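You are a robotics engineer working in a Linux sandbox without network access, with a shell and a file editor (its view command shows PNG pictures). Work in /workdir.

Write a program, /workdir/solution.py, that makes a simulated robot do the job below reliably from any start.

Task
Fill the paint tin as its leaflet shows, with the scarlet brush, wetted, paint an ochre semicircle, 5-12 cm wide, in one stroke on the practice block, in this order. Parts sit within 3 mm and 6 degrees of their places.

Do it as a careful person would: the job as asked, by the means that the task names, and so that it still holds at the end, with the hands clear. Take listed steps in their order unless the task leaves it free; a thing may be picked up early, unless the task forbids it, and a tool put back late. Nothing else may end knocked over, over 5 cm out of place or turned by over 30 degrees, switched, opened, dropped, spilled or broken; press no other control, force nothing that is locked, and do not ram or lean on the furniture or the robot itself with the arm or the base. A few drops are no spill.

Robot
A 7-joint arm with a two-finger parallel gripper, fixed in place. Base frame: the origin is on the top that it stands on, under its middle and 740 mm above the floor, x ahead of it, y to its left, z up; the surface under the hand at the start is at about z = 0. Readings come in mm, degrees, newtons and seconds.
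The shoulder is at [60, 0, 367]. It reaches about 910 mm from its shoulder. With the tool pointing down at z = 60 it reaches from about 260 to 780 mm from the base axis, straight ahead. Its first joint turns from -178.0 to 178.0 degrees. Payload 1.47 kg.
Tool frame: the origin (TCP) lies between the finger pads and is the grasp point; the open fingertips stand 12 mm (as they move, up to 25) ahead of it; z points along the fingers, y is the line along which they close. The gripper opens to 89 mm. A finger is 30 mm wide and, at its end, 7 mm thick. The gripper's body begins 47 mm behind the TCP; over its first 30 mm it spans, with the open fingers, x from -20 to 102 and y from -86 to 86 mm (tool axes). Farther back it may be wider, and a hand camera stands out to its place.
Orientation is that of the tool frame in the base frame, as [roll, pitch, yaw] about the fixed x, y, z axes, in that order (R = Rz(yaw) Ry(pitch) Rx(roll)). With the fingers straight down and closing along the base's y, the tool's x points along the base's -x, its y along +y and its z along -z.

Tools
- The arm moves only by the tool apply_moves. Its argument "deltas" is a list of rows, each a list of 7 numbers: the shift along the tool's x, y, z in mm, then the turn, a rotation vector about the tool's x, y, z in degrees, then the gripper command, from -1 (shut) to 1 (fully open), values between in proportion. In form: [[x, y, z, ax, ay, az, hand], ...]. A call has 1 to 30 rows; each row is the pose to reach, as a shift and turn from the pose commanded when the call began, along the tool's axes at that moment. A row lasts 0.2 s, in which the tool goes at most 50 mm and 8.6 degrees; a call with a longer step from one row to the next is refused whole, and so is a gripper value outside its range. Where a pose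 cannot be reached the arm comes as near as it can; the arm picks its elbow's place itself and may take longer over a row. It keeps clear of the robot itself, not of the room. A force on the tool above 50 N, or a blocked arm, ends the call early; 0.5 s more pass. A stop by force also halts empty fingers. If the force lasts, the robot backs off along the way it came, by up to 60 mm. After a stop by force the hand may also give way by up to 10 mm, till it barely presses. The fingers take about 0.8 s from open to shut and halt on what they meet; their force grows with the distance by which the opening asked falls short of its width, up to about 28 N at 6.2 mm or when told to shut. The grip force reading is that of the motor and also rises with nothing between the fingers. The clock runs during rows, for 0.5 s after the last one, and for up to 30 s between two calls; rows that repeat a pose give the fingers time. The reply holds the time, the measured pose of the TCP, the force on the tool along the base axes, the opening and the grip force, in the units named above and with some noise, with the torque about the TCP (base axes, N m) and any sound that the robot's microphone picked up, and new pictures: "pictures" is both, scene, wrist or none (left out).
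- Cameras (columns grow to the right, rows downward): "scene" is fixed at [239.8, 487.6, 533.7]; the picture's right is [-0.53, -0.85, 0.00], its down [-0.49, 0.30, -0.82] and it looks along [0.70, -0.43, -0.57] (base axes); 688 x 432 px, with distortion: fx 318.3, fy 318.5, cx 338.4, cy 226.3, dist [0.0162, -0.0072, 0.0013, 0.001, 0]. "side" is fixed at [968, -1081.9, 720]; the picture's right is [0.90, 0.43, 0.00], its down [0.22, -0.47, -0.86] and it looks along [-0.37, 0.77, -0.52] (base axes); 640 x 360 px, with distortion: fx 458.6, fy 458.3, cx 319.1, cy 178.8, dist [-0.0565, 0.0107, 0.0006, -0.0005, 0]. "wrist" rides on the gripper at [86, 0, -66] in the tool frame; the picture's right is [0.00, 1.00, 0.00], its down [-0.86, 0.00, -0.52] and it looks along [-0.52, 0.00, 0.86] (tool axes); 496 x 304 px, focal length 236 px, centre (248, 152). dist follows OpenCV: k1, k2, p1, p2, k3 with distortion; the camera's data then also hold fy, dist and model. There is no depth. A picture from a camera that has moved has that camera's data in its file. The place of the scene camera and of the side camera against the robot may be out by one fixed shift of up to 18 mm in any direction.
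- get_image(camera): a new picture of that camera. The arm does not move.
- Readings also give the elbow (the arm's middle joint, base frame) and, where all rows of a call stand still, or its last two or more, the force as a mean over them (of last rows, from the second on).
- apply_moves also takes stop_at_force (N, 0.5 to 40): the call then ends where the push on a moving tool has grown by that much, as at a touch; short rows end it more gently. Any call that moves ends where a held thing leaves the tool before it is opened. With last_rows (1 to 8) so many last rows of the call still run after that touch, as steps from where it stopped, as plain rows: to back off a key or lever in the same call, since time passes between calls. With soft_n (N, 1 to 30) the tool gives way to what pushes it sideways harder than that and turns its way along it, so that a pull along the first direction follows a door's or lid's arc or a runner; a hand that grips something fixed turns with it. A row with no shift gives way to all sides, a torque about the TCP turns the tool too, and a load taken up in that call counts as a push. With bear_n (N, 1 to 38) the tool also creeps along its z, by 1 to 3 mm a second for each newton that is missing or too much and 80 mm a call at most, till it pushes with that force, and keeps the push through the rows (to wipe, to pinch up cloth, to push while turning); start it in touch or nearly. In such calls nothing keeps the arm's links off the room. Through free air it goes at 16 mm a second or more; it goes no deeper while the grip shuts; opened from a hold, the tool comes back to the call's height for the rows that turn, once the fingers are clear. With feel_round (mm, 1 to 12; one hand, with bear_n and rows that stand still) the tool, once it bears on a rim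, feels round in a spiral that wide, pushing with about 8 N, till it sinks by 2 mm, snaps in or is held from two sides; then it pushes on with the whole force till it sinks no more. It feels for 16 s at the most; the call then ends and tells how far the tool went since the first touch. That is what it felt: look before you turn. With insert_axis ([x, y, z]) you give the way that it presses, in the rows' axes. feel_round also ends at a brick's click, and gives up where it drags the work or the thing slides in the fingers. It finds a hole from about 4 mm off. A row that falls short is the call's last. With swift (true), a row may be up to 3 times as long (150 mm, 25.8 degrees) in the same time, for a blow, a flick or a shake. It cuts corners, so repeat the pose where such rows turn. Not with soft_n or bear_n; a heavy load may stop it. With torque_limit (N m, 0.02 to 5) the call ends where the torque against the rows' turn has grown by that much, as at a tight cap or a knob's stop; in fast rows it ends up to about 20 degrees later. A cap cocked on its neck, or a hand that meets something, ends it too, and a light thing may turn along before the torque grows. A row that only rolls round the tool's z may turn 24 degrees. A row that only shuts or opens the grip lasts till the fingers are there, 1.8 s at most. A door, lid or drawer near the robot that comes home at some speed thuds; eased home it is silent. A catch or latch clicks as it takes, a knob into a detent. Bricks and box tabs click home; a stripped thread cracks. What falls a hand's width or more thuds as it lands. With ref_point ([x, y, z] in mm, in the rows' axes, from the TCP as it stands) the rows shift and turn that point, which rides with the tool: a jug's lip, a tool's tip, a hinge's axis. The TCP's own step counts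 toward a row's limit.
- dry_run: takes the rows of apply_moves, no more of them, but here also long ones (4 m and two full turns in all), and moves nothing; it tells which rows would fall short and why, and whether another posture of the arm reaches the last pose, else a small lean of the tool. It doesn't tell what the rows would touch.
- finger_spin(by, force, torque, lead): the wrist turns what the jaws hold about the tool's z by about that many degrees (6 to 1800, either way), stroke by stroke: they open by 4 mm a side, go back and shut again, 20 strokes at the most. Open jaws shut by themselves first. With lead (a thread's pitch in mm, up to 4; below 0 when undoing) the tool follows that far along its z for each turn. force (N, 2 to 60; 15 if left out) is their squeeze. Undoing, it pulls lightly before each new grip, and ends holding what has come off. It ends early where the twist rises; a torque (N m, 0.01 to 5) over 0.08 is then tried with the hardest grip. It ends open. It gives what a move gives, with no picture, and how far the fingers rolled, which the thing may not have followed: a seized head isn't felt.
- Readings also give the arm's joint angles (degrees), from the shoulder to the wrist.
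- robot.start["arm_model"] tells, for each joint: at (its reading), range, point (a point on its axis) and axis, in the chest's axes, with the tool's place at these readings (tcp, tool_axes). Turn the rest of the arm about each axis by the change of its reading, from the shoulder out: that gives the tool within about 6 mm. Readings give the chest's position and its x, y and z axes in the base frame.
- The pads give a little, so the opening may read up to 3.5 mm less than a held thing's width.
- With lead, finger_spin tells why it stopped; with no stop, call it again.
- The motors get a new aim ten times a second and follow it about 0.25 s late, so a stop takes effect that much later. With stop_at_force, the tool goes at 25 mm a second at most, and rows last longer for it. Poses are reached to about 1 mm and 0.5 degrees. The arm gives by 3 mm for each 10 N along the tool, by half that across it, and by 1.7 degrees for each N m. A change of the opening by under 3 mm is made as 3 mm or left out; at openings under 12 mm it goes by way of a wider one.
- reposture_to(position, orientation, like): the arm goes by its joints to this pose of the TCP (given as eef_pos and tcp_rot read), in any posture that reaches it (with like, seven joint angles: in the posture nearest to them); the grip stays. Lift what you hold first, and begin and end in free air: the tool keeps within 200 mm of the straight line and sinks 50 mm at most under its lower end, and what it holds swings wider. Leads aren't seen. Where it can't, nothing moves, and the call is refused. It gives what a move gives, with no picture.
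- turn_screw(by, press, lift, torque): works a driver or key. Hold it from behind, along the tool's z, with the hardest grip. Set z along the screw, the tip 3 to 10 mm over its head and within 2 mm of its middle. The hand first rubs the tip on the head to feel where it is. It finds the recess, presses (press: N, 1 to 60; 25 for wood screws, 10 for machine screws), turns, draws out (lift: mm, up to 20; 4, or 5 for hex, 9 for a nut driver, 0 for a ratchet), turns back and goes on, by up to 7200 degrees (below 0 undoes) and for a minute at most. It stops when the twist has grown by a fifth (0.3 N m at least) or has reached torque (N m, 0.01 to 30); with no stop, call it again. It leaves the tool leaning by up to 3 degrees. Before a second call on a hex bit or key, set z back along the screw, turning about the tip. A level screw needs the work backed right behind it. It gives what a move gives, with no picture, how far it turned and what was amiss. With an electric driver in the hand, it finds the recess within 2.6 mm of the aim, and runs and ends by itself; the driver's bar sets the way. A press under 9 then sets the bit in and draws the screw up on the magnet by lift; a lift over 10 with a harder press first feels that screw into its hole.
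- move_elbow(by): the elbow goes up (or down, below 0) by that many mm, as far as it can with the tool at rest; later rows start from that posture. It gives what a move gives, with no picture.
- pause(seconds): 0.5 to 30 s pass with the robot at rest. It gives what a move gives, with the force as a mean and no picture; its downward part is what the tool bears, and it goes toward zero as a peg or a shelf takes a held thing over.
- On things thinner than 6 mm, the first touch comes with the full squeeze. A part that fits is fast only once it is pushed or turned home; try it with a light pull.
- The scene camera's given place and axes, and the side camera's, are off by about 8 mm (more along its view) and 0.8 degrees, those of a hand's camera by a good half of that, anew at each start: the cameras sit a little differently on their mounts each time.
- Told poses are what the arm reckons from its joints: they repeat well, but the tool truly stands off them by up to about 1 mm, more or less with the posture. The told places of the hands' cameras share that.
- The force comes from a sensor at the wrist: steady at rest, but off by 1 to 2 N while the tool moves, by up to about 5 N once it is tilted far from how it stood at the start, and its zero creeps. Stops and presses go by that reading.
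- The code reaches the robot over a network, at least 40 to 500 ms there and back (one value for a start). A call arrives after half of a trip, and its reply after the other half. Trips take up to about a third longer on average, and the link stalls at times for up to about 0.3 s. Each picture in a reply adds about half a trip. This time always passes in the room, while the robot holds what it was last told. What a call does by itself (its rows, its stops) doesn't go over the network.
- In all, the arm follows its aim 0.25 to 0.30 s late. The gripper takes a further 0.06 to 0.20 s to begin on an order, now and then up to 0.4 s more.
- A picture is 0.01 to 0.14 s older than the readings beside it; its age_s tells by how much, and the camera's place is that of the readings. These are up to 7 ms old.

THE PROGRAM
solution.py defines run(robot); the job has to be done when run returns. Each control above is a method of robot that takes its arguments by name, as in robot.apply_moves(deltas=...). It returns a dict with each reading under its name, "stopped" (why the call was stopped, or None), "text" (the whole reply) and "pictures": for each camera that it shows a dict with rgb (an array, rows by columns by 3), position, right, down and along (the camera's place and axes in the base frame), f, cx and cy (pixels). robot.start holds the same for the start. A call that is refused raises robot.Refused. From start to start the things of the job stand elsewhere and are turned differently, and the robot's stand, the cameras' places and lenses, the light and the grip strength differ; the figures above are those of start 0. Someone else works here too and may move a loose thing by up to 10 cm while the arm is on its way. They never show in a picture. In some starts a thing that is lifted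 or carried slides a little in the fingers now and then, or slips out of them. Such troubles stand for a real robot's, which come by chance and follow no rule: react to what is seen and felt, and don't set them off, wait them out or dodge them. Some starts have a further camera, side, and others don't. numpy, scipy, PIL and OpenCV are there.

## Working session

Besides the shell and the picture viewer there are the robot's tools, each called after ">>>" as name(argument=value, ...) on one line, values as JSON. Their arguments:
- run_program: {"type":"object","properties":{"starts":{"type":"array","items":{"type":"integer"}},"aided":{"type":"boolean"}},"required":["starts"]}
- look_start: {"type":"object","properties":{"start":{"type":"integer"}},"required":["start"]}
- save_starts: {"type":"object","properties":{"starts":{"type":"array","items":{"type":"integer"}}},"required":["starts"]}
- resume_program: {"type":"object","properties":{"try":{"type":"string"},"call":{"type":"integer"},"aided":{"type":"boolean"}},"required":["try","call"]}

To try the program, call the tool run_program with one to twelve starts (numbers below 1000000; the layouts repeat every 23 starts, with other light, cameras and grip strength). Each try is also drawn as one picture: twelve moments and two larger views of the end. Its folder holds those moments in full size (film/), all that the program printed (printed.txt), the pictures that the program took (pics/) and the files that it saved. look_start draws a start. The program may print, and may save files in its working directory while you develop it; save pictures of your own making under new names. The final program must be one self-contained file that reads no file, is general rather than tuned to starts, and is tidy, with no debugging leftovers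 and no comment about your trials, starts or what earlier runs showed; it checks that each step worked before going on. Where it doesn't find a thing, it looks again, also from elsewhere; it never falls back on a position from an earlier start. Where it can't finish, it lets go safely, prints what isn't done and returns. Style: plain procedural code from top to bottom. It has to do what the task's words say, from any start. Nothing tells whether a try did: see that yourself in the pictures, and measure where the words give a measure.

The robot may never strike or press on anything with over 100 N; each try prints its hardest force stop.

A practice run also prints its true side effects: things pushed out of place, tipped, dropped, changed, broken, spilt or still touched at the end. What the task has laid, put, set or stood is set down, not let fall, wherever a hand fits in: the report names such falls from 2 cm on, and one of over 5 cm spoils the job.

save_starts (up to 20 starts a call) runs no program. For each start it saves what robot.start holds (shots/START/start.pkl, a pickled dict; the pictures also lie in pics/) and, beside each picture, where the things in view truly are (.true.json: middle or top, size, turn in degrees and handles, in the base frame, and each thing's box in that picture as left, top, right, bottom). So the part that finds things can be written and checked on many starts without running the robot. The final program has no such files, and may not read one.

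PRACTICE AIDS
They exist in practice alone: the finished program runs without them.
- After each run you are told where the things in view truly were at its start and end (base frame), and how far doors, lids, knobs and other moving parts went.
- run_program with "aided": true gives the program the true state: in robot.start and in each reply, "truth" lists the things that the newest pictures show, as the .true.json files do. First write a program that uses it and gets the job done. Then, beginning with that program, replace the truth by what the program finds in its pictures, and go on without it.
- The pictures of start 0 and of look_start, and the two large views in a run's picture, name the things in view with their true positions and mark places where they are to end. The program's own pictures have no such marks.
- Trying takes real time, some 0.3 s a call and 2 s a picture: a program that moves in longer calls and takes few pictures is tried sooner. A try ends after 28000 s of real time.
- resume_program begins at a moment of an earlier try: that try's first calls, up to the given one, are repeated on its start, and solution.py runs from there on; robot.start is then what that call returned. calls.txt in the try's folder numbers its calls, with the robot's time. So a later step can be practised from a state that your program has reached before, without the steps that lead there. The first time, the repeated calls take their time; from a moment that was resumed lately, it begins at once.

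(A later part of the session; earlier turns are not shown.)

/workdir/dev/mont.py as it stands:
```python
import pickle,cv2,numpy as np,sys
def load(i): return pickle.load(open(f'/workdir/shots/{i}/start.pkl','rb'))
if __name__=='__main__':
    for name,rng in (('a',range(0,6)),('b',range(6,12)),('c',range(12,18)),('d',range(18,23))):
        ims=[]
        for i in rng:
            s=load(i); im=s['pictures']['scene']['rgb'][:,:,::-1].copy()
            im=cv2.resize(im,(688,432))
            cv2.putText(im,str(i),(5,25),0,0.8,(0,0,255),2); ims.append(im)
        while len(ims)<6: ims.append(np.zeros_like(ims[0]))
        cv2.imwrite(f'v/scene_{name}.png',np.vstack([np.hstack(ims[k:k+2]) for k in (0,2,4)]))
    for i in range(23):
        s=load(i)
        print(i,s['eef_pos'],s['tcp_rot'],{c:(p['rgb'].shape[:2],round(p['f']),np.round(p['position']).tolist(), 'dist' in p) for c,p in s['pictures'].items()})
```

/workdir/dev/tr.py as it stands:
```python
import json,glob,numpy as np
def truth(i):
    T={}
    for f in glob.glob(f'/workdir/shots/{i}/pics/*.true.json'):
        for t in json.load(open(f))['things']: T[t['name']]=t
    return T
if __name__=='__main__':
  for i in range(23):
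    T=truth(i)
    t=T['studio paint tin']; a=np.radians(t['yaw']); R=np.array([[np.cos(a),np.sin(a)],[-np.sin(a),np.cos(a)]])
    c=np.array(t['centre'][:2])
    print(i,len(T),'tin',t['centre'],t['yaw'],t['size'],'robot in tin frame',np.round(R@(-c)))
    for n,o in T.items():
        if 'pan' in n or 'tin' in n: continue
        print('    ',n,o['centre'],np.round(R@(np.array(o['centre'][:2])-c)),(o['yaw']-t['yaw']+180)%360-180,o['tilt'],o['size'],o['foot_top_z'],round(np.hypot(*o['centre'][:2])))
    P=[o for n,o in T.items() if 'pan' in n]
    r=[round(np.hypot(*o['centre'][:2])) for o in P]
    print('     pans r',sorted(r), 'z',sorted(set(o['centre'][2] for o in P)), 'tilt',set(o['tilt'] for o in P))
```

```bash
cd /workdir; cat dev/p/c_cam.py dev/p/d_survey.py
```

```text
# ---------------------------------------------------------------- cameras

def make_view(picture):
    axes = Rotation.from_matrix(np.c_[picture["right"], picture["down"], picture["along"]]).as_matrix()
    rgb = np.asarray(picture["rgb"], np.uint8)
    focal = np.array([picture["f"], picture.get("fy", picture["f"])], float)
    centre = np.array([picture["cx"], picture["cy"]], float) - 0.5
    if picture.get("dist") is not None:
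        lens = np.array([[focal[0], 0, centre[0]], [0, focal[1], centre[1]], [0, 0, 1]])
        rgb = cv2.undistort(rgb, lens, np.array(picture["dist"], float))
    told = np.array(picture["position"], float), axes
    return {"rgb": rgb.astype(np.float32), "told": told, "pose": told, "focal": focal, "centre": centre,
            "hidden": np.zeros(rgb.shape[:2], np.uint8)}


def mounted(told, mount):
    return to_base(told, mount[:3]), told[1] @ turn(mount[3:], 1)


def hand_view(picture, tool, gap):
    """A wrist picture with the camera's true place, and a mask of what the fingers hide."""
    view = make_view(picture)
    view["pose"], view["tool"] = mounted(view["told"], S["mount"]), tool
    tip, half = tip_ahead(gap), gap / 2
    parts = [grid_points((-15, 15), (half, half + 7), (tip, tip - 16)),
             grid_points((-15, 15), (half, half + 13), (tip - 16, tip - 45)),
             np.r_[grid_points((-18, 18), (half - 1, half + 18), (tip - 37, tip - 60)),
                   grid_points((-10, 10), (half * 0.72 + 56,), (tip - 70,))]]
    for part, side in itertools.product(parts, (1, -1)):
        outline = project(view, to_base(tool, part * [1, side, 1]))
        cv2.fillConvexPoly(view["hidden"], cv2.convexHull(np.round(outline).astype(np.int32)), 1)
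    reach = 5 if S["mount"].any() else 29
    view["hidden"] = cv2.dilate(view["hidden"], np.ones((reach, reach), np.uint8))
    return view


def look():
    reply = command("apply_moves", deltas=[[0, 0, 0, 0, 0, 0, S["grip"]]], pictures="wrist")
    return hand_view(reply["pictures"]["wrist"], tool_pose(), opening())


def project(view, points, pose=None):
    local = to_local(pose or view["pose"], points)
    return local[..., :2] / np.maximum(local[..., 2:], 1.0) * view["focal"] + view["centre"]


def sight_line(view, pixel):
    flat = (np.asarray(pixel, float) - view["centre"]) / view["focal"]
    return np.concatenate([flat, np.ones_like(flat[..., :1])], axis=-1) @ view["pose"][1].T


def on_level(view, pixel, z):
    origin, line = view["pose"][0], sight_line(view, pixel)
    return origin + line * (z - origin[2]) / line[..., 2:]


def sample(image, pixels, outside=0):
    """An image's values at pixel positions (an array of any shape whose last axis is column, row)."""
    flat = pixels.reshape(-1, 2).astype(np.float32)
    count = len(flat)
    flat = np.r_[flat, np.zeros((-count % 1024, 2), np.float32)].reshape(-1, 1024, 2)
    values = cv2.remap(image, flat, None, cv2.INTER_LINEAR, borderValue=(outside,) * 4)
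    return values.reshape(-1, *image.shape[2:])[:count].reshape(pixels.shape[:-1] + image.shape[2:])


def seen_at(view, points):
    """The colours at points in space, and where they are in the picture and not hidden."""
    pixels = project(view, points)
    return sample(view["rgb"], pixels), sample(view["hidden"] * np.float32(1), pixels, 1) < 0.01


def level_grid(frame, low, high, z, pitch):
    x, y = np.meshgrid(np.arange(low[0], high[0] + 1e-6, pitch), np.arange(low[1], high[1] + 1e-6, pitch))
    return to_base(frame, np.dstack([x, y, np.full_like(x, z)]))


def look_posture(target, distance, slant=None, aside=0.0):
    """A posture that has the target in the clear part of the picture, seen along about the given direction."""
    slant = -UP if slant is None else unit(slant)
    outward = heading(target - S["shoulder"])
    options = []
    for yaw, tilt in itertools.product(range(-180, 180, 20), (-15, 0, 15, 30, 45, 60)):
        R = hand_down(outward + yaw, tilt)
        line = R @ CAMERA_AXES @ unit([0, -0.08 + aside, 1])
        off = np.degrees(np.arccos(np.clip(line @ slant, -1, 1)))
        options.append((off + 0.15 * abs(tilt), target - distance * line - R @ CAMERA_AT, R))
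    best = (np.inf, None)
    for cost, p, R in sorted(options, key=lambda option: option[0]):
        if cost > best[0] - 3:
            break
        q = posture_for(p, R, opening(), load=S["load"], room=12)
        if q is not None and not stand_hides(p + R @ CAMERA_AT, target):
            best = min(best, (cost + 0.35 * effort(q), q), key=lambda option: option[0])
    return best[1]


def stand_hides(eye, points, margin=8.0):
    """Where the robot's own stand lies between the eye and the points."""
    hidden = np.zeros(np.shape(points)[:-1], bool)
    for name in ("stand", "foot", "column"):
        centre, _, half, _ = S["boxes"][name]
        ends = np.array([centre + side * (half + margin) - points for side in (-1, 1)]) / (eye - points + 1e-9)
        hidden |= np.maximum(ends.min(axis=0).max(axis=-1), 0) < np.minimum(ends.max(axis=0).min(axis=-1), 1)
    return hidden


def look_at(target, distance, slant=None, aside=0.0):
    for farther in (0, 40, 90, 160):
        q = look_posture(np.asarray(target, float), distance + farther, slant, aside)
        if q is not None:
            travel(q)
            return look()
    raise Trouble("no place to look from")


def contrasts(rgb):
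    red, green, blue = rgb[..., 0], rgb[..., 1], rgb[..., 2]
    return np.stack([(red + green + blue) / 3, red - green, 0.8 * ((red + green) / 2 - blue)], axis=-1)


def from_above(views, points):
    """The colours at level points, each from the picture that shows it most steeply, and where any does."""
    rgb, nearest = np.zeros(points.shape, np.float32), np.full(points.shape[:-1], np.inf)
    for view in views:
        colour, visible = seen_at(view, points)
        aside = np.linalg.norm((points - view["pose"][0])[..., :2], axis=-1)
        better = visible & (aside < nearest) & ~stand_hides(view["pose"][0], points, 2)
        rgb[better], nearest[better] = colour[better], aside[better]
    return rgb, np.isfinite(nearest)


def filled(rgb, known):
    """The picture with each unknown spot in the colour of the nearest known one."""
    rows, columns = distance_transform_edt(~known, return_distances=False, return_indices=True)
    return np.where(known[..., None], rgb, cv2.blur(rgb[rows, columns], (15, 15)))


def best_matches(views, draw, radius, z, frame, reach, pitch, yaws, count=1, skip=None):
    """Where a flat drawing fits the pictures best: a list of (score, pose), best first.

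    draw(x, y) gives the drawing's colours at points of its own frame, with NaN outside it.
    """
    radius, reach = np.ceil(np.array([radius, reach]) / pitch) * pitch
    x, y = np.meshgrid(*[np.arange(-radius, radius + pitch / 2, pitch)] * 2)
    points = level_grid(frame, (-reach - radius,) * 2, (reach + radius,) * 2, z, pitch)
    rgb, visible = from_above(views, points)
    if skip is not None:
        visible &= ~skip(points)
    if not visible.any():
        return [(0.0, frame)]
    rgb = filled(rgb, visible)
    image = contrasts(rgb).astype(np.float32)
    scores = []
    for yaw in yaws:
        c, s = np.cos(np.radians(yaw)), np.sin(np.radians(yaw))
        drawing = contrasts(draw(c * x + s * y, c * y - s * x))
        inside = np.isfinite(drawing[..., 0]).astype(np.float32)
        drawing = np.nan_to_num(drawing - np.nanmean(drawing, axis=(0, 1))).astype(np.float32)
        sums = [cv2.matchTemplate(image[..., k], inside, cv2.TM_CCORR) for k in range(3)]
        spread = cv2.matchTemplate((image ** 2).sum(axis=2), inside, cv2.TM_CCORR)
        spread = np.maximum(spread - sum(v ** 2 for v in sums) / inside.sum(), 0) + 150 * inside.sum()
        scores.append(cv2.matchTemplate(image, drawing, cv2.TM_CCORR) / np.sqrt(spread * (drawing ** 2).sum()))
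    scores, found = np.array(scores), []
    for _ in range(count):
        k, row, column = np.unravel_index(scores.argmax(), scores.shape)
        place = to_base(frame, [column * pitch - reach, row * pitch - reach, 0]) * [1, 1, 0]
        found.append((float(scores[k, row, column]), (place, frame[1] @ about_z(yaws[k]))))
        near = int(80 / pitch)
        scores[:, max(0, row - near):row + near, max(0, column - near):column + near] = -1
    return found


def painted(x, layers):
    """A drawing made of (where, colour) layers, the last on top."""
    rgb = np.full(x.shape + (3,), np.nan)
    for where, colour in layers:
        rgb[where] = colour
    return rgb


def within(x, y, centre, half):
    return (np.abs(x - centre[0]) < half[0]) & (np.abs(y - centre[1]) < half[1])


def find_edges(view, points, normals, reach, strength=12.0):
    """Search across each point for the step from bright to dark: (found, pixel, normal in the picture)."""
    steps = np.arange(-reach - 1.5, reach + 1.51, 0.15)
    lines = points[:, None] + normals[:, None] * steps[:, None]
    rgb, visible = seen_at(view, lines)
    fall = -gaussian_filter1d(rgb.mean(axis=2), 3, axis=1, order=1) / 0.15
    fall[:, :8] = fall[:, -8:] = 0
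    pixel = project(view, lines[np.arange(len(points)), fall.argmax(axis=1)])
    along = project(view, points + np.cross(normals, UP)) - project(view, points)
    across = np.c_[-along[:, 1], along[:, 0]] / np.linalg.norm(along, axis=1, keepdims=True)
    return visible.all(axis=1) & (fall.max(axis=1) > strength), pixel, across


def rectangle_outline(half, z, count=22):
    points, normals = [], []
    for axis, side in itertools.product((0, 1), (-1, 1)):
        for t in np.linspace(-0.9, 0.9, count):
            normal = np.eye(3)[axis] * side
            points.append(normal * half[axis] + np.eye(3)[1 - axis] * half[1 - axis] * t + UP * z)
            normals.append(normal)
    return np.array(points), np.array(normals)


# ---------------------------------------------------------------- the tin

def draw_tin(x, y):
    """The open tin from above, about the middle of its hinge, with the pans that are in it."""
    patches = [((0, 62), (94, 136), MAT_GREY), ((0, 62), (82, 125), (35, 38, 50)), ((0, 0), TRAY, (235, 235, 232)),
               ((0, 124), (75, 56), (215, 215, 205)), (GROOVE, (52, 6), (175, 175, 172))]
    for i in range(12):
        patches += [(SWATCHES[i], (9, 16), COLOURS[i]), (WELLS[i], (9, 14), COLOURS[i] if i in S["seated"] else 190)]
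    return painted(x, [(within(x, y + 62, centre, half), colour) for centre, half, colour in patches])


def match_tin(view, frame, reach, pitch, yaws, count=1):
    found = best_matches([view], draw_tin, 160, 18, frame, reach, pitch, yaws, count)
    return [(score, (to_base(pose, [0, -62, 0]), pose[1])) for score, pose in found]


def tin_marks(view, tin, reach):
    """The tray's edges and the middles of the lid's colour patches, as found in a picture."""
    points, normals = rectangle_outline(TRAY, TRAY_TOP)
    found, pixel, across = find_edges(view, to_base(tin, points), normals @ tin[1].T, reach)
    marks = [(points[found], pixel[found], across[found])]
    for swatch in SWATCHES[:WHITE]:
        patch = level_grid(tin, swatch[:2] - [11.5, 19], swatch[:2] + [11.5, 19], CHART_TOP, 0.5)
        rgb, visible = seen_at(view, patch)
        pale = rgb.min(axis=2)
        high, low = np.percentile(pale, (92, 55))
        if visible.all() and high - low > 25:
            weight = np.clip(2 * (high - pale) / (high - low) - 0.5, 0, 1)[..., None]
            middle = project(view, (patch * weight).sum(axis=(0, 1)) / weight.sum())
            marks.append(([swatch] * 2, [middle] * 2, 1.5 * np.eye(2)))
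    return [np.concatenate(column) for column in zip(*marks)]


def mark_errors(view, marks, pose, camera=None):
    points, pixel, across = marks
    return ((project(view, to_base(pose, points), camera) - pixel) * across).sum(axis=1)


def fit_flat(view, pose, find_marks, reaches, height_play):
    """Refine a level pose on one picture: (pose, marks), or None where too little of it fits."""
    x = np.array([*pose[0][:2], heading(pose[1][:, 0]), 0.0])
    for reach in reaches:
        marks = find_marks(view, flat_pose(*x), reach)
        if len(marks[0]) < 20:
            return None
        fit = least_squares(lambda v: np.r_[mark_errors(view, marks, flat_pose(*v)), v[3] / height_play],
                            x, loss="cauchy", f_scale=max(0.5, reach / 5))
        x = fit.x
    good = np.abs(mark_errors(view, marks, flat_pose(*x))) < 1.2
    grip_on_pose = np.linalg.eigvalsh(fit.jac[:, :3].T @ fit.jac[:, :3])[0]
    if good.sum() < 20 or good.mean() < 0.7 or grip_on_pose < 2:
        return None
    return flat_pose(*x), [column[good] for column in marks]


def tin_in_view(view, guess, reach=40, yaws=range(-12, 13, 4)):
    hinge = to_base(guess, [0, 62, 0]) * [1, 1, 0], guess[1]
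    for score, pose in match_tin(view, hinge, reach, 2.5, list(yaws)):
        if score > 0.45:
            return fit_flat(view, pose, tin_marks, (7, 4, 2, 2), 0.5 if S["mount"].any() else 20)
    return None


def set_tin(pose):
    S["tin"] = pose
    box_between("tin", flat_pose(*pose[0][:2], heading(pose[1][:, 0])), [-81, -62, 0], [81, 188, TRAY_TOP], 0.3)
    for i in S["seated"]:
        add_box(f"well {i}", (to_base(pose, [*WELLS[i], WELL_FLOOR + PAN[2]]), pose[1]), PAN, 0.3)


def guess_tin(views):
    """Likely places of the tin from pictures taken far off, best first."""
    found = []
    for view in views:
        found += match_tin(view, flat_pose(150, 100, 0), 750, 6, list(range(0, 360, 8)), 2)
    found = [(score, pose) for score, pose in found if 200 < np.linalg.norm(pose[0]) < 850]
    support = [sum(s for s, other in found if np.linalg.norm(other[0] - pose[0]) < 50) + score
               for score, pose in found if score > 0.4]
    poses = [pose for score, pose in found if score > 0.4]
    return [poses[k] for k in np.argsort(support)[::-1]]


def find_tin():
    """Look for the tin with the hand's camera, first where the start's pictures suggest."""
    pictures = S["robot"].start["pictures"]
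    views = [hand_view(p, tool_pose(), opening()) if name == "wrist" else make_view(p)
             for name, p in pictures.items()]
    bearing = heading(tool_pose()[0] - S["shoulder"])
    bearings = [heading(pose[0] - S["shoulder"]) for pose in guess_tin(views)[:2]]
    for bearing in bearings + [bearing + k for k in (0, 45, -45, 90, -90)]:
        p = S["shoulder"] * [1, 1, 0] + about_z(bearing) @ [370, 0, 300]
        q = posture_for(p, hand_down(bearing, 35), opening())
        if q is None:
            continue
        travel(q)
        view = look()
        for guess in guess_tin([view]):
            fit = tin_in_view(view, guess)
            if fit is not None:
                return fit[0]
    raise Trouble("the paint tin was not found")


def calibrate(tin):
    """Work out how the hand's camera sits on its mount, from pictures of the tin from all round."""
    shots = []
    for yaw, tilt, distance, aside in ((0, 0, 230, 0.45), (0, 0, 230, 0), (180, 0, 230, -0.45), (180, 0, 230, 0),
                                       (-90, 25, 280, 0.5), (-90, 25, 280, -0.5), (90, 25, 220, 0), (-90, -5, 190, 0),
                                       (45, 25, 250, 0), (135, 25, 250, 0), (-30, 25, 230, 0), (-150, 25, 230, 0)):
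        R = hand_down(heading(tin[1][:, 0]) + yaw, tilt)
        p = to_base(tin, [0, 40, 18]) - R @ (CAMERA_AT + distance * CAMERA_AXES @ unit([aside, -0.1, 1]))
        q = posture_for(p, R, opening(), room=15)
        if q is not None and len(shots) < 8:
            shots.append(q)
    views = []
    for q in sorted(shots, key=lambda q: q[6]):
        travel(q)
        views.append(look())
    return fit_mount(views, tin)


def fit_mount(views, tin):
    def errors(x):
        seen = [mark_errors(view, marks, flat_pose(*x[6:]), mounted(view["told"], x[:6])) for view, marks in fits]
        return np.concatenate(seen + [x[:3] / 10, x[3:6], x[9:] * 2])

    fits = [(view, fit[1]) for view in views for fit in [tin_in_view(view, tin)] if fit is not None]
    if len(fits) < 4:
        raise Trouble("too few clear pictures of the tin")
    x = np.array([0] * 6 + [*tin[0][:2], heading(tin[1][:, 0]), 0])
    for _ in range(3):
        x = least_squares(errors, x, loss="cauchy", f_scale=0.5).x
        fits = [(view, tin_marks({**view, "pose": mounted(view["told"], x[:6])}, flat_pose(*x[6:]), 2))
                for view in views]
    if np.median(np.abs(errors(x))) > 0.5:
        raise Trouble("the pictures of the tin do not agree")
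    S["mount"] = x[:6]
    return flat_pose(*x[6:])


# ---------------------------------------------------------------- the bench

def bench_grid(z, pitch):
    return level_grid(S["tin"], BENCH_LOW, BENCH_HIGH, z, pitch)


def clear_sight(view, points):
    """Where a picture shows the points, steeply enough from above."""
    line = points - view["pose"][0]
    steep = np.linalg.norm(line[..., :2], axis=-1) < -1.15 * line[..., 2]
    return seen_at(view, points)[1] & steep & ~stand_hides(view["pose"][0], points, 2)


def survey(height, slant=None):
    """Pictures from above that together show the bench within the arm's reach."""
    cells = bench_grid(10, 10)
    wanted = (np.linalg.norm(cells - S["shoulder"] * [1, 1, 0], axis=2) < 900) & ~stand_hides(cells + 900 * UP, cells, 15)
    views = []
    for _ in range(16):
        density = cv2.GaussianBlur(wanted.astype(np.float32), (0, 0), 6, borderType=cv2.BORDER_CONSTANT) * wanted
        if density.max() < 0.05:
            break
        target = cells.reshape(-1, 3)[density.argmax()]
        wanted &= np.linalg.norm(cells - target, axis=2) > 40
        try:
            views.append(look_at(target, height, slant))
        except Trouble:
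            continue
        wanted &= cv2.erode(clear_sight(views[-1], cells).astype(np.uint8), np.ones((5, 5), np.uint8)) == 0
    return views


def draw_block(x, y):
    return painted(x, [(within(x, y, (0, 0), BLOCK + 14), MAT_GREY), (within(x, y, (0, 0), BLOCK), 235)])


def draw_cup(x, y):
    off = np.abs(np.hypot(x, y) - CUP_RADIUS + 1.7)
    return painted(x, [(off < 7, (90, 98, 95)), (off < 1.7, (165, 178, 170))])


def draw_tube(x, y):
    return painted(x, [(within(x, y, (0, 0), (58, 5)) | within(x, y, (0, 0), (28, 11)), (90, 98, 95)),
                       (within(x, y, (0, 0), (50.5, 4)), (200, 195, 190)),
                       (within(np.abs(x), y, (46.3, 0), (1.9, 4.5)), (55, 52, 52))])


def draw_brush(x, y):
    """The brush about its middle, with the tip towards -x."""
    body = np.abs(y) < np.interp(x, [-100, -90, -83, -54, -25, 0, 100], [0.3, 3.3, 2.5, 3.6, 5.1, 5, 2.2], 0, 0)
    return painted(x, [(within(x, y, (0, 0), (107, 7)), (95, 100, 97)), (body, (85, 65, 58)),
                       (body & (x > -83), (185, 183, 178)), (body & (x > -54), (160, 38, 48))])


# For each thing: its drawing, the drawing's radius and height, after what turn it looks the same, the
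# least score that counts as found, and the half size of the box that holds it.
THINGS = {"block": (draw_block, 128, PAPER_TOP, 180, 0.8, (*BLOCK, PAPER_TOP / 2)),
          "cup": (draw_cup, 40, CUP_TOP, 1, 0.35, (CUP_RADIUS, CUP_RADIUS, CUP_TOP / 2)),
          "tube": (draw_tube, 60, TUBE_LEVEL, 180, 0.45, (51, 5, 14.5)),
          "brush": (draw_brush, 108, BRUSH_LEVEL, 360, 0.55, (101, 5.5, 16.5))}


def set_thing(name, pose):
    S[name] = pose
    half = THINGS[name][5]
    add_box(name, (pose[0] * [1, 1, 0] + UP * half[2], pose[1]), half, 3 if name == "cup" else 0.5)


def refine_thing(name, views, pose, z=None, stages=((8, 1.0, 1.0), (1.5, 0.5, 0.4))):
    draw, radius, level, period = THINGS[name][:4]
    for reach, pitch, step in stages:
        yaws = step * np.arange(-2, 3) if period > 1 else [0]
        score, pose = best_matches(views, draw, radius, z or level, pose, reach, pitch, yaws)[0]
    return score, pose


def locate_thing(name, views, frame, reach):
    """A thing's pose within reach of a frame's origin, or None."""
    draw, radius, level, period, needed = THINGS[name][:5]
    found = best_matches(views, draw, radius, level, frame, reach, 2.5, np.arange(0, period, 4), 2,
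                         lambda points: taken(points, name))
    found = [refine_thing(name, views, pose, stages=[(5, 1.0, 1.0)]) for _, pose in found]
    score, pose = max(found, key=lambda match: match[0])
    return pose if score > needed else None


def on_tin(points, margin=0.0):
    x, y, _ = np.moveaxis(to_local(S["tin"], points), -1, 0)
    return within(x, y, (0, 63), (82 + margin, 126 + margin))


def white_balance(views):
    """How the camera shows white, from the chart in the lid, as factors near 1."""
    paper = to_base(S["tin"], grid_points(SWATCHES[WHITE, 0] + np.arange(-4, 5, 2),
                                          SWATCHES[WHITE, 1] + np.arange(-10, 11, 2), (CHART_TOP,)))
    whites = [np.median(rgb, axis=0) for view in views for rgb, visible in [seen_at(view, paper)] if visible.all()]
    white = min(whites, key=max, default=np.ones(3))
    return (white / white.mean()).astype(np.float32)


def warmth(rgb):
    rgb = rgb / S["white"]
    return (rgb[..., 0] - rgb[..., 2]) / (rgb.sum(axis=-1) + 30)


def find_mat(views):
    """Measure the mat that the tin lies on, and the leaflet that leans behind it."""
    points = bench_grid(MAT_TOP, 1.5)
    rgb, known = from_above(views, points)
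    grey = np.median(warmth(rgb[known & on_tin(points, 25) & ~on_tin(points, 8)]))
    plain = known & (warmth(rgb) < grey + 0.05) & (rgb[..., 0] < 215) | on_tin(points)
    plain = cv2.morphologyEx(plain.astype(np.uint8), cv2.MORPH_CLOSE, np.ones((3, 3), np.uint8))
    plain = cv2.morphologyEx(plain, cv2.MORPH_OPEN, np.ones((31, 31), np.uint8))
    labels = cv2.connectedComponents(plain)[1]
    spots = to_local(S["tin"], points[labels == np.median(labels[on_tin(points)])])[:, :2]
    centre, _, yaw = cv2.minAreaRect(spots.astype(np.float32))
    yaw = wrap(yaw, 90)
    spots = (spots - centre) @ about_z(yaw)[:2, :2]
    S["mat"] = to_base(S["tin"], [*centre, 0]) * [1, 1, 0], S["tin"][1] @ about_z(yaw)
    S["mat half"] = half = np.abs(spots).max(axis=0) + 0.7
    box_between("mat", S["mat"], [*-half, 0], [*half, MAT_TOP], 0.5)

    points = level_grid(S["mat"], (-half[0], half[1] + 12), (half[0], half[1] + 100), 0, 1.5)
    rgb, known = from_above(views, points)
    wood = np.median(warmth(rgb[:6][known[:6]]))
    paper = (known & (warmth(rgb) < 0.55 * wood)).astype(np.uint8)
    paper = cv2.morphologyEx(cv2.medianBlur(paper, 3), cv2.MORPH_OPEN, np.ones((3, 41), np.uint8))
    rows = np.nonzero(paper.sum(axis=1) > 120)[0]
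    if len(rows):
        foot = to_local(S["mat"], points[rows[0]])
        run = foot[paper[rows[0]:rows[0] + 12].any(axis=0), 0]
        leaflet_box(S["mat"], min(run.min(), run.max() - 430) - 8, max(run.max(), run.min() + 430) + 8, foot[0, 1] - 1)


def leaflet_box(frame, left, right, foot):
    box_between("leaflet", (to_base(frame, [0, foot, 0]), frame[1] @ about_x(-LEAFLET_LEAN)),
                [left, 0, 0], [right, 120, 330], 2)


def room_obstacles():
    """Keep off the leaflet, the wall and its shelf behind the lid, and above the things not yet located."""
    leaflet_box(S["tin"], -280, 280, 255)
    box_between("wall", S["tin"], [-2000, 490, 0], [2000, 600, 2000], 10)
    box_between("shelf", S["tin"], [-2000, 165, 670], [2000, 600, 900], 5)
    box_between("unknown", S["tin"], [*BENCH_LOW, 0], [*BENCH_HIGH, CUP_TOP + 5])


def on_mat(point, margin=0.0):
    return bool(np.all(np.abs(to_local(S["mat"], point)[:2]) < S["mat half"] + margin))


def taken(points, but=None):
    """Where the tin and the other things that are known stand."""
    covered = on_tin(points, 4)
    for name, extra in (("block", 3), ("cup", 8), ("tube", 7), ("brush", 9), ("leaflet", 7)):
        if name in S["boxes"] and name != but:
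            centre, axes, half, _ = S["boxes"][name]
            covered |= np.all(np.abs(to_local((centre, axes), points)) < half + [3, extra, 60], axis=-1)
    return covered


def peaks_of(strength, points, least):
    strength = cv2.GaussianBlur(strength, (0, 0), 4.5)
    peaks = (strength == cv2.dilate(strength, np.ones((25, 25), np.uint8))) & (strength > least)
    return list(points[peaks][np.argsort(-strength[peaks])])


def loose_spots(views):
    """Places where something of a pan's size stands out from the bench, the clearest first."""
    points = bench_grid(14, 1.5)
    free = ~taken(points)
    total, weights = np.zeros(free.shape), np.full(free.shape, 1e-6)
    for view in views:
        clear = clear_sight(view, points) & free
        if clear.any():
            rgb = filled(seen_at(view, points)[0], clear)
            change = contrasts(rgb - cv2.medianBlur(rgb.astype(np.uint8), 37))
            change[..., 0] *= np.where(change[..., 0] > 0, 1.0, 0.4)
            weight = clear * np.exp(-(np.linalg.norm((points - view["pose"][0])[..., :2], axis=2) / 130) ** 2)
            total += weight * np.minimum(np.linalg.norm(change, axis=2), 70)
            weights += weight
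    return peaks_of(total / weights, points, 17)
```

```bash
cd /workdir; cat dev/p/e_pan.py dev/p/z_collect.py dev/off.py dev/fake.py
```

```text
# ---------------------------------------------------------------- seeing pans

def pan_edges():
    """Short pieces of the edges that show on a pan: (middle, step, normal, other normal, kind, weight).

    A pan's frame has x across, y along and z out of the paint. A piece borders the face with the first
    normal, which lies to the left of its step. The kinds are 0 for the box's own edges, 1 for the
    lettering on the long sides, and 2 for the paint and the stripe of its colour.
    """
    x, y, z = np.eye(3)
    patches = [(z * PAN[2], z, x * PAINT[0], y * PAINT[1], 2, -1.0)]
    for side in (1, -1):
        patches += [(side * z * PAN[2], side * z, x * PAN[0], y * PAN[1], 0, 1.0),
                    (side * y * PAN[1], side * y, x * PAN[0], z * PAN[2], 0, 1.0),
                    (side * x * PAN[0], side * x, y * PAN[1], z * PAN[2], 0, 1.0),
                    (side * x * PAN[0] + z * LETTERING, side * x, y * 9, z * 1.2, 1, -0.35),
                    (side * x * PAN[0] + z * STRIPE, side * x, y * 12.5, z * 1.2, 2, -0.7)]
    pieces = []
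    for centre, normal, first, second, kind, weight in patches:
        for across, along in ((first, second), (second, first)):
            count = int(round(np.linalg.norm(along) / 2.8))
            for side, k in itertools.product((1, -1), range(count)):
                outward = unit(across) * side
                if kind or np.abs(normal).argmax() > np.abs(outward).argmax():
                    pieces.append((centre + side * across + along * ((2 * k + 1) / count - 1),
                                   np.cross(normal, outward) * 2 * np.linalg.norm(along) / count,
                                   normal, outward * (kind == 0), kind, weight))
    return [np.array(column, np.float32) for column in zip(*pieces)]


def slopes(view, blur):
    """How the picture's whiteness changes from pixel to pixel; nothing changes where it is hidden."""
    if blur not in view.setdefault("slopes", {}):
        rgb = view["rgb"] / S["white"]
        white = cv2.GaussianBlur(np.sqrt(np.maximum(1.3 * rgb.min(axis=2) - 0.3 * rgb.max(axis=2), 0) + 15), (0, 0), blur)
        rise = np.dstack(np.gradient(white)[::-1]) * (1 - view["hidden"][..., None]) * (0.9 + 0.9 * blur)
        view["slopes"][blur] = rise.astype(np.float32)
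    return view["slopes"][blur]


def pan_scores(views, centres, turns, blur):
    """For many poses, how well the outline, the lettering and the coloured parts show in the pictures."""
    middle, step, normal, other, kind, weight = S["edges"]
    scores = np.zeros((len(centres), 3), np.float32)
    lit = [np.clip(0.45 + 0.55 * turns[:, 2].astype(np.float32) @ n.T, 0.35, 1) for n in (normal, other)]
    lit[0] = np.where(kind == 0, lit[0], weight)
    for view in views:
        axes = (view["pose"][1].T @ turns).astype(np.float32)
        x, y, z = np.moveaxis(axes @ middle.T + to_local(view["pose"], centres).astype(np.float32)[..., None], 1, 0)
        dx, dy, dz = np.moveaxis(axes @ step.T, 1, 0)
        u, v = x / z, y / z
        du, dv = dx - u * dz, dy - v * dz
        length = np.hypot(du, dv) + 1e-6
        near, far = (np.clip(-4 * (nx * u + ny * v + nz) - 0.2, 0, 1)
                     for n in (normal, other) for nx, ny, nz in [np.moveaxis(axes @ n.T, 1, 0)])
        rise = sample(slopes(view, blur), np.stack([u, v], axis=-1) * view["focal"] + view["centre"])
        seen = np.tanh((rise[..., 0] * dv - rise[..., 1] * du) / length / EDGE_CONTRAST)
        expected = near * lit[0] - far * lit[1]
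        crease = near * far * np.maximum(0.6 - np.abs(expected), 0)
        evidence = (expected * seen + crease * np.abs(seen) - 0.25 * (np.abs(expected) + crease)) * length
        scores += evidence @ (kind[:, None] == np.arange(3)).astype(np.float32)
    return scores / len(views)


def resting_centres(places, turns):
    """Pan centres for places (x, y, height of the lowest corner)."""
    return places + UP * (np.abs(turns[:, 2]) @ PAN)[:, None]


def search_pan(views, places, turns, play, rounds):
    """Improve many guesses by chance steps, keeping fewer each round: the best (score, pose, parts).

    play is the size of the first steps in x, y and height, and in turn about the base's x, y and z.
    """
    scale = float(np.mean([view["focal"][0] / np.linalg.norm(view["pose"][0] - places[0]) for view in views]))
    families = len(places)
    for kept, children, share in rounds:
        blur = round(max(0.6, 1.3 * scale * share), 1)
        parts = np.concatenate([pan_scores(views, resting_centres(places[k:k + 2000], turns[k:k + 2000]),
                                           turns[k:k + 2000], blur) for k in range(0, len(places), 2000)])
        scores = (parts[:, 0] + parts[:, 1] + np.maximum(parts[:, 2], 0)).reshape(families, -1)
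        best = np.argsort(-scores.max(axis=1))[:kept]
        best = best * scores.shape[1] + scores[best].argmax(axis=1)
        result = float(scores.max()), (resting_centres(places[best], turns[best])[0], turns[best[0]]), parts[best[0]]
        steps = S["chance"].normal(size=(len(best), children, 6)) * play * share
        steps[:, 0] = 0
        places = (places[best, None] + steps[..., :3]).reshape(-1, 3)
        turns = Rotation.from_rotvec(steps[..., 3:].reshape(-1, 3), degrees=True).as_matrix() @ np.repeat(
            turns[best], children, axis=0)
        families = len(best)
    return result


def flat_pan(views, place, reach, levels):
    """The best fit of a pan that lies flat with its paint up."""
    spread = np.arange(-reach, reach + 0.1, 1.6)
    guesses = grid_points(spread, spread, levels, np.arange(0, 180, 10))
    turns = Rotation.from_euler("z", guesses[:, 3:], degrees=True).as_matrix()
    return search_pan(views, guesses[:, :3] + place * [1, 1, 0], turns, np.array([1, 1, 0, 0, 0, 5]),
                      [(30, 20, 1), (10, 30, 0.5), (4, 40, 0.25), (2, 40, 0.12), (1, 1, 0.1)])


def any_pan(views, place, reach, levels):
    """The best fit of a pan that lies or leans in any way."""
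    chance, count = S["chance"], 14000
    roll = chance.choice([0, 90, 180], count, p=[0.6, 0.25, 0.15])
    pitch = 90 * (chance.random(count) < 0.04)
    lean = chance.uniform(12, 48, count) * (chance.random(count) < np.where(roll == 0, 0.9, 0.4))
    towards, yaw = chance.uniform(0, 360, (2, count))
    turns = (Rotation.from_euler("ZXZ", np.c_[towards, lean, yaw], degrees=True)
             * Rotation.from_euler("XY", np.c_[pitch, roll], degrees=True)).as_matrix()
    places = np.c_[place[:2] + chance.normal(size=(count, 2)) * reach / 2, chance.choice(levels, count)]
    return search_pan(views, places, turns, np.array([1.1, 1.1, 0.8, 6, 6, 5]),
                      [(250, 14, 1), (120, 16, 0.9), (50, 24, 0.7), (20, 40, 0.5), (10, 60, 0.35), (5, 80, 0.25),
                       (2, 120, 0.15), (1, 150, 0.1), (1, 1, 0.1)])


def tilt_of(pose):
    return float(np.degrees(np.arccos(np.clip(pose[1][2, 2], -1, 1))))


def paint_colour(views, pose):
    """The paint's colour in the pictures that show it, or None."""
    spots = to_base(pose, grid_points(np.linspace(-5, 5, 4), np.linspace(-10, 10, 6), (PAN[2],)))
    colours = [np.median(rgb, axis=0) for view in views for rgb, visible in [seen_at(view, spots)]
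               if visible.all() and unit(view["pose"][0] - pose[0]) @ pose[1][:, 2] > 0.35]
    return min(colours, key=min, default=None)


import pickle
def begin(robot):
    S.update(robot=robot, now=robot.start, grip=1.0, load=None, boxes={}, packed={}, hands={}, mount=np.zeros(6), seated=set())
    learn_arm(robot.start); stand_obstacles()
def bench_obstacles(b):
    box_between("mat", b, [-408,-88,0],[398,230,MAT_TOP])
    box_between("wall", b, [-2000,490,0],[2000,600,2000],10)
    box_between("shelf", b, [-2000,165,670],[2000,600,900],5)
    R=b[1]@about_x(-26)
    add_box("leaflet",(to_base(b,[0,268,0])+R@[0,60,160],R),[240,60,170],3)
    box_between("cup", b, [115,105,0],[185,175,CUP_TOP],3)
    box_between("low", b, [-600,-400,0],[600,260,35],1)
_travel=travel
def travel(q):
    b=joints()
    try: _travel(q)
    except Trouble as e: print('TRAVEL',e,b.tolist(),q.round(1).tolist(),opening()); raise
    if np.abs(joints()-q).max()>6: print('posture off',q,joints())
def run(robot):
    np.set_printoptions(suppress=True,precision=2,linewidth=150)
    begin(robot); import time; t0=time.time()
    T={t['name']:t for t in robot.start['truth']}
    tin=find_tin(); print('tin',tin[0],heading(tin[1][:,0]))
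    bench_obstacles(tin); set_tin(tin)
    tin=calibrate(tin); print('cal',tin[0],heading(tin[1][:,0]),S['mount'])
    D={'tin':tin,'mount':S['mount'],'survey':[],'close':[]}
    def keep(v):
        r=robot.get_image(camera='wrist') if 0 else S['now']
        for t in r.get('truth') or []: T[t['name']]=t
        v=dict(v); v['rgb']=v['rgb'].astype('u1'); v['truth']=dict(T); return v
    D['survey']=[keep(v) for v in survey(300)]
    names=[n for n,t in T.items() if 'pan' in n and (t['tilt'] or 'white' in n or 'lemon' in n)]
    for n in names+['travel brush tube','scarlet brush']:
        c=np.array(T[n]['centre']); out=heading(c-S['shoulder']); vs=[]
        for a in (((None,0,120,240) if T[n]['tilt'] or 'white' in n else (0,)) if 'pan' in n else (None,)):
            try: vs.append(keep(look_at(c,160 if 'pan' in n else 190,None if a is None else about_z(out+a)@[0.6,0,-1])))
            except Trouble as e: print(n,a,e)
        D['close'].append((n,vs))
    D['cup']=[keep(look_at(to_base(tin,[150,140,50]),190))]
    pickle.dump(D,open('data.pkl','wb')); print('real',round(time.time()-t0))
import sys,glob,pickle,time
sys.path.insert(0,'/workdir/dev')
for f in sorted(glob.glob('/workdir/dev/p/[a-y]_*.py')): exec(compile(open(f).read(),f,'exec'))
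from mont import load
from tr import truth
np.set_printoptions(suppress=True,precision=2,linewidth=170)
def offline(i):
    s=load(i); S.clear(); S.update(now=s, grip=1.0, load=None, boxes={}, packed={}, hands={}, mount=np.zeros(6), seated=set(), pans=[], chance=np.random.default_rng(0), edges=pan_edges())
    learn_arm(s); stand_obstacles(); return s

import json
def data(i):
    f=sorted(glob.glob(f'/workdir/runs/*_start{i}/data.pkl'))[-1]; D=pickle.load(open(f,'rb')); offline(i); S['mount']=D['mount']; set_tin(D['tin'])
    for v in D['survey']+D['cup']+[v for n,vs in D['close'] for v in vs]: v['rgb']=v['rgb'].astype('f4')
    S['white']=white_balance(D['survey'])
    return D
def picview(d,n,gap=88.8):
    p=json.load(open(f'{d}/pics/{n}_wrist.json')); p['rgb']=cv2.imread(f'{d}/pics/{n}_wrist.png')[:,:,::-1]
    v=make_view(p); R=v['told'][1]@CAMERA_AXES.T
    return hand_view(p,(v['told'][0]-R@CAMERA_AT,R),gap)
def picnames(d): return sorted(f.split('/')[-1].split('_')[0] for f in glob.glob(d+'/pics/*_wrist.png'))
def tile(ims,cols,name='a'):
    ims=[np.clip(i,0,255).astype('u1') for i in ims]
    while len(ims)%cols: ims.append(ims[0]*0)
    cv2.imwrite(f'/workdir/v/{name}.png',np.vstack([np.hstack(ims[k:k+cols]) for k in range(0,len(ims),cols)])[:,:,::-1])
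# kinematic stand-in for the robot (planning tests)
class Fake:
    class Refused(Exception): pass
    def __init__(s,start):
        s.start=start; s.q=np.array(start['joint angles'],float); s.gap=88.8; s.calls=0; s.minroom=99; s.log=[]
    def reply(s,stopped=None):
        p,R=forward(s.q)[:2]; s.calls+=1
        return {'eef_pos':p.tolist(),'tcp_rot':Rotation.from_matrix(R).as_euler('xyz',degrees=True).tolist(),'joint angles':s.q.tolist(),'finger_gap':s.gap,'stopped':stopped,'wrist_force':[0,0,0],'grasp_force':0,
          'pictures':{'wrist':{'rgb':np.zeros((304,496,3),'u1'),'position':p+R@CAMERA_AT,'right':(R@CAMERA_AXES)[:,0],'down':(R@CAMERA_AXES)[:,1],'along':(R@CAMERA_AXES)[:,2],'f':236,'cx':248,'cy':152}}}
    def reposture_to(s,position,orientation,like):
        s.q=np.array(like,float); return s.reply()
    def apply_moves(s,deltas,**k):
        p0,R0=forward(s.q)[:2]
        for r in deltas:
            q=solve_near(p0+R0@r[:3],R0@turn(r[3:6],1),s.q)
            if q is None: print('ROW UNREACHABLE'); break
            s.q=q; s.gap=(r[6]+1)*44.5
        return s.reply()
    def get_image(s,camera): return s.reply()
def fake(i):
    st=offline(i); S['robot']=Fake(st); T=truth(i); t=T['studio paint tin']
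    return T,flat_pose(*t['centre'][:2],t['yaw'])
```

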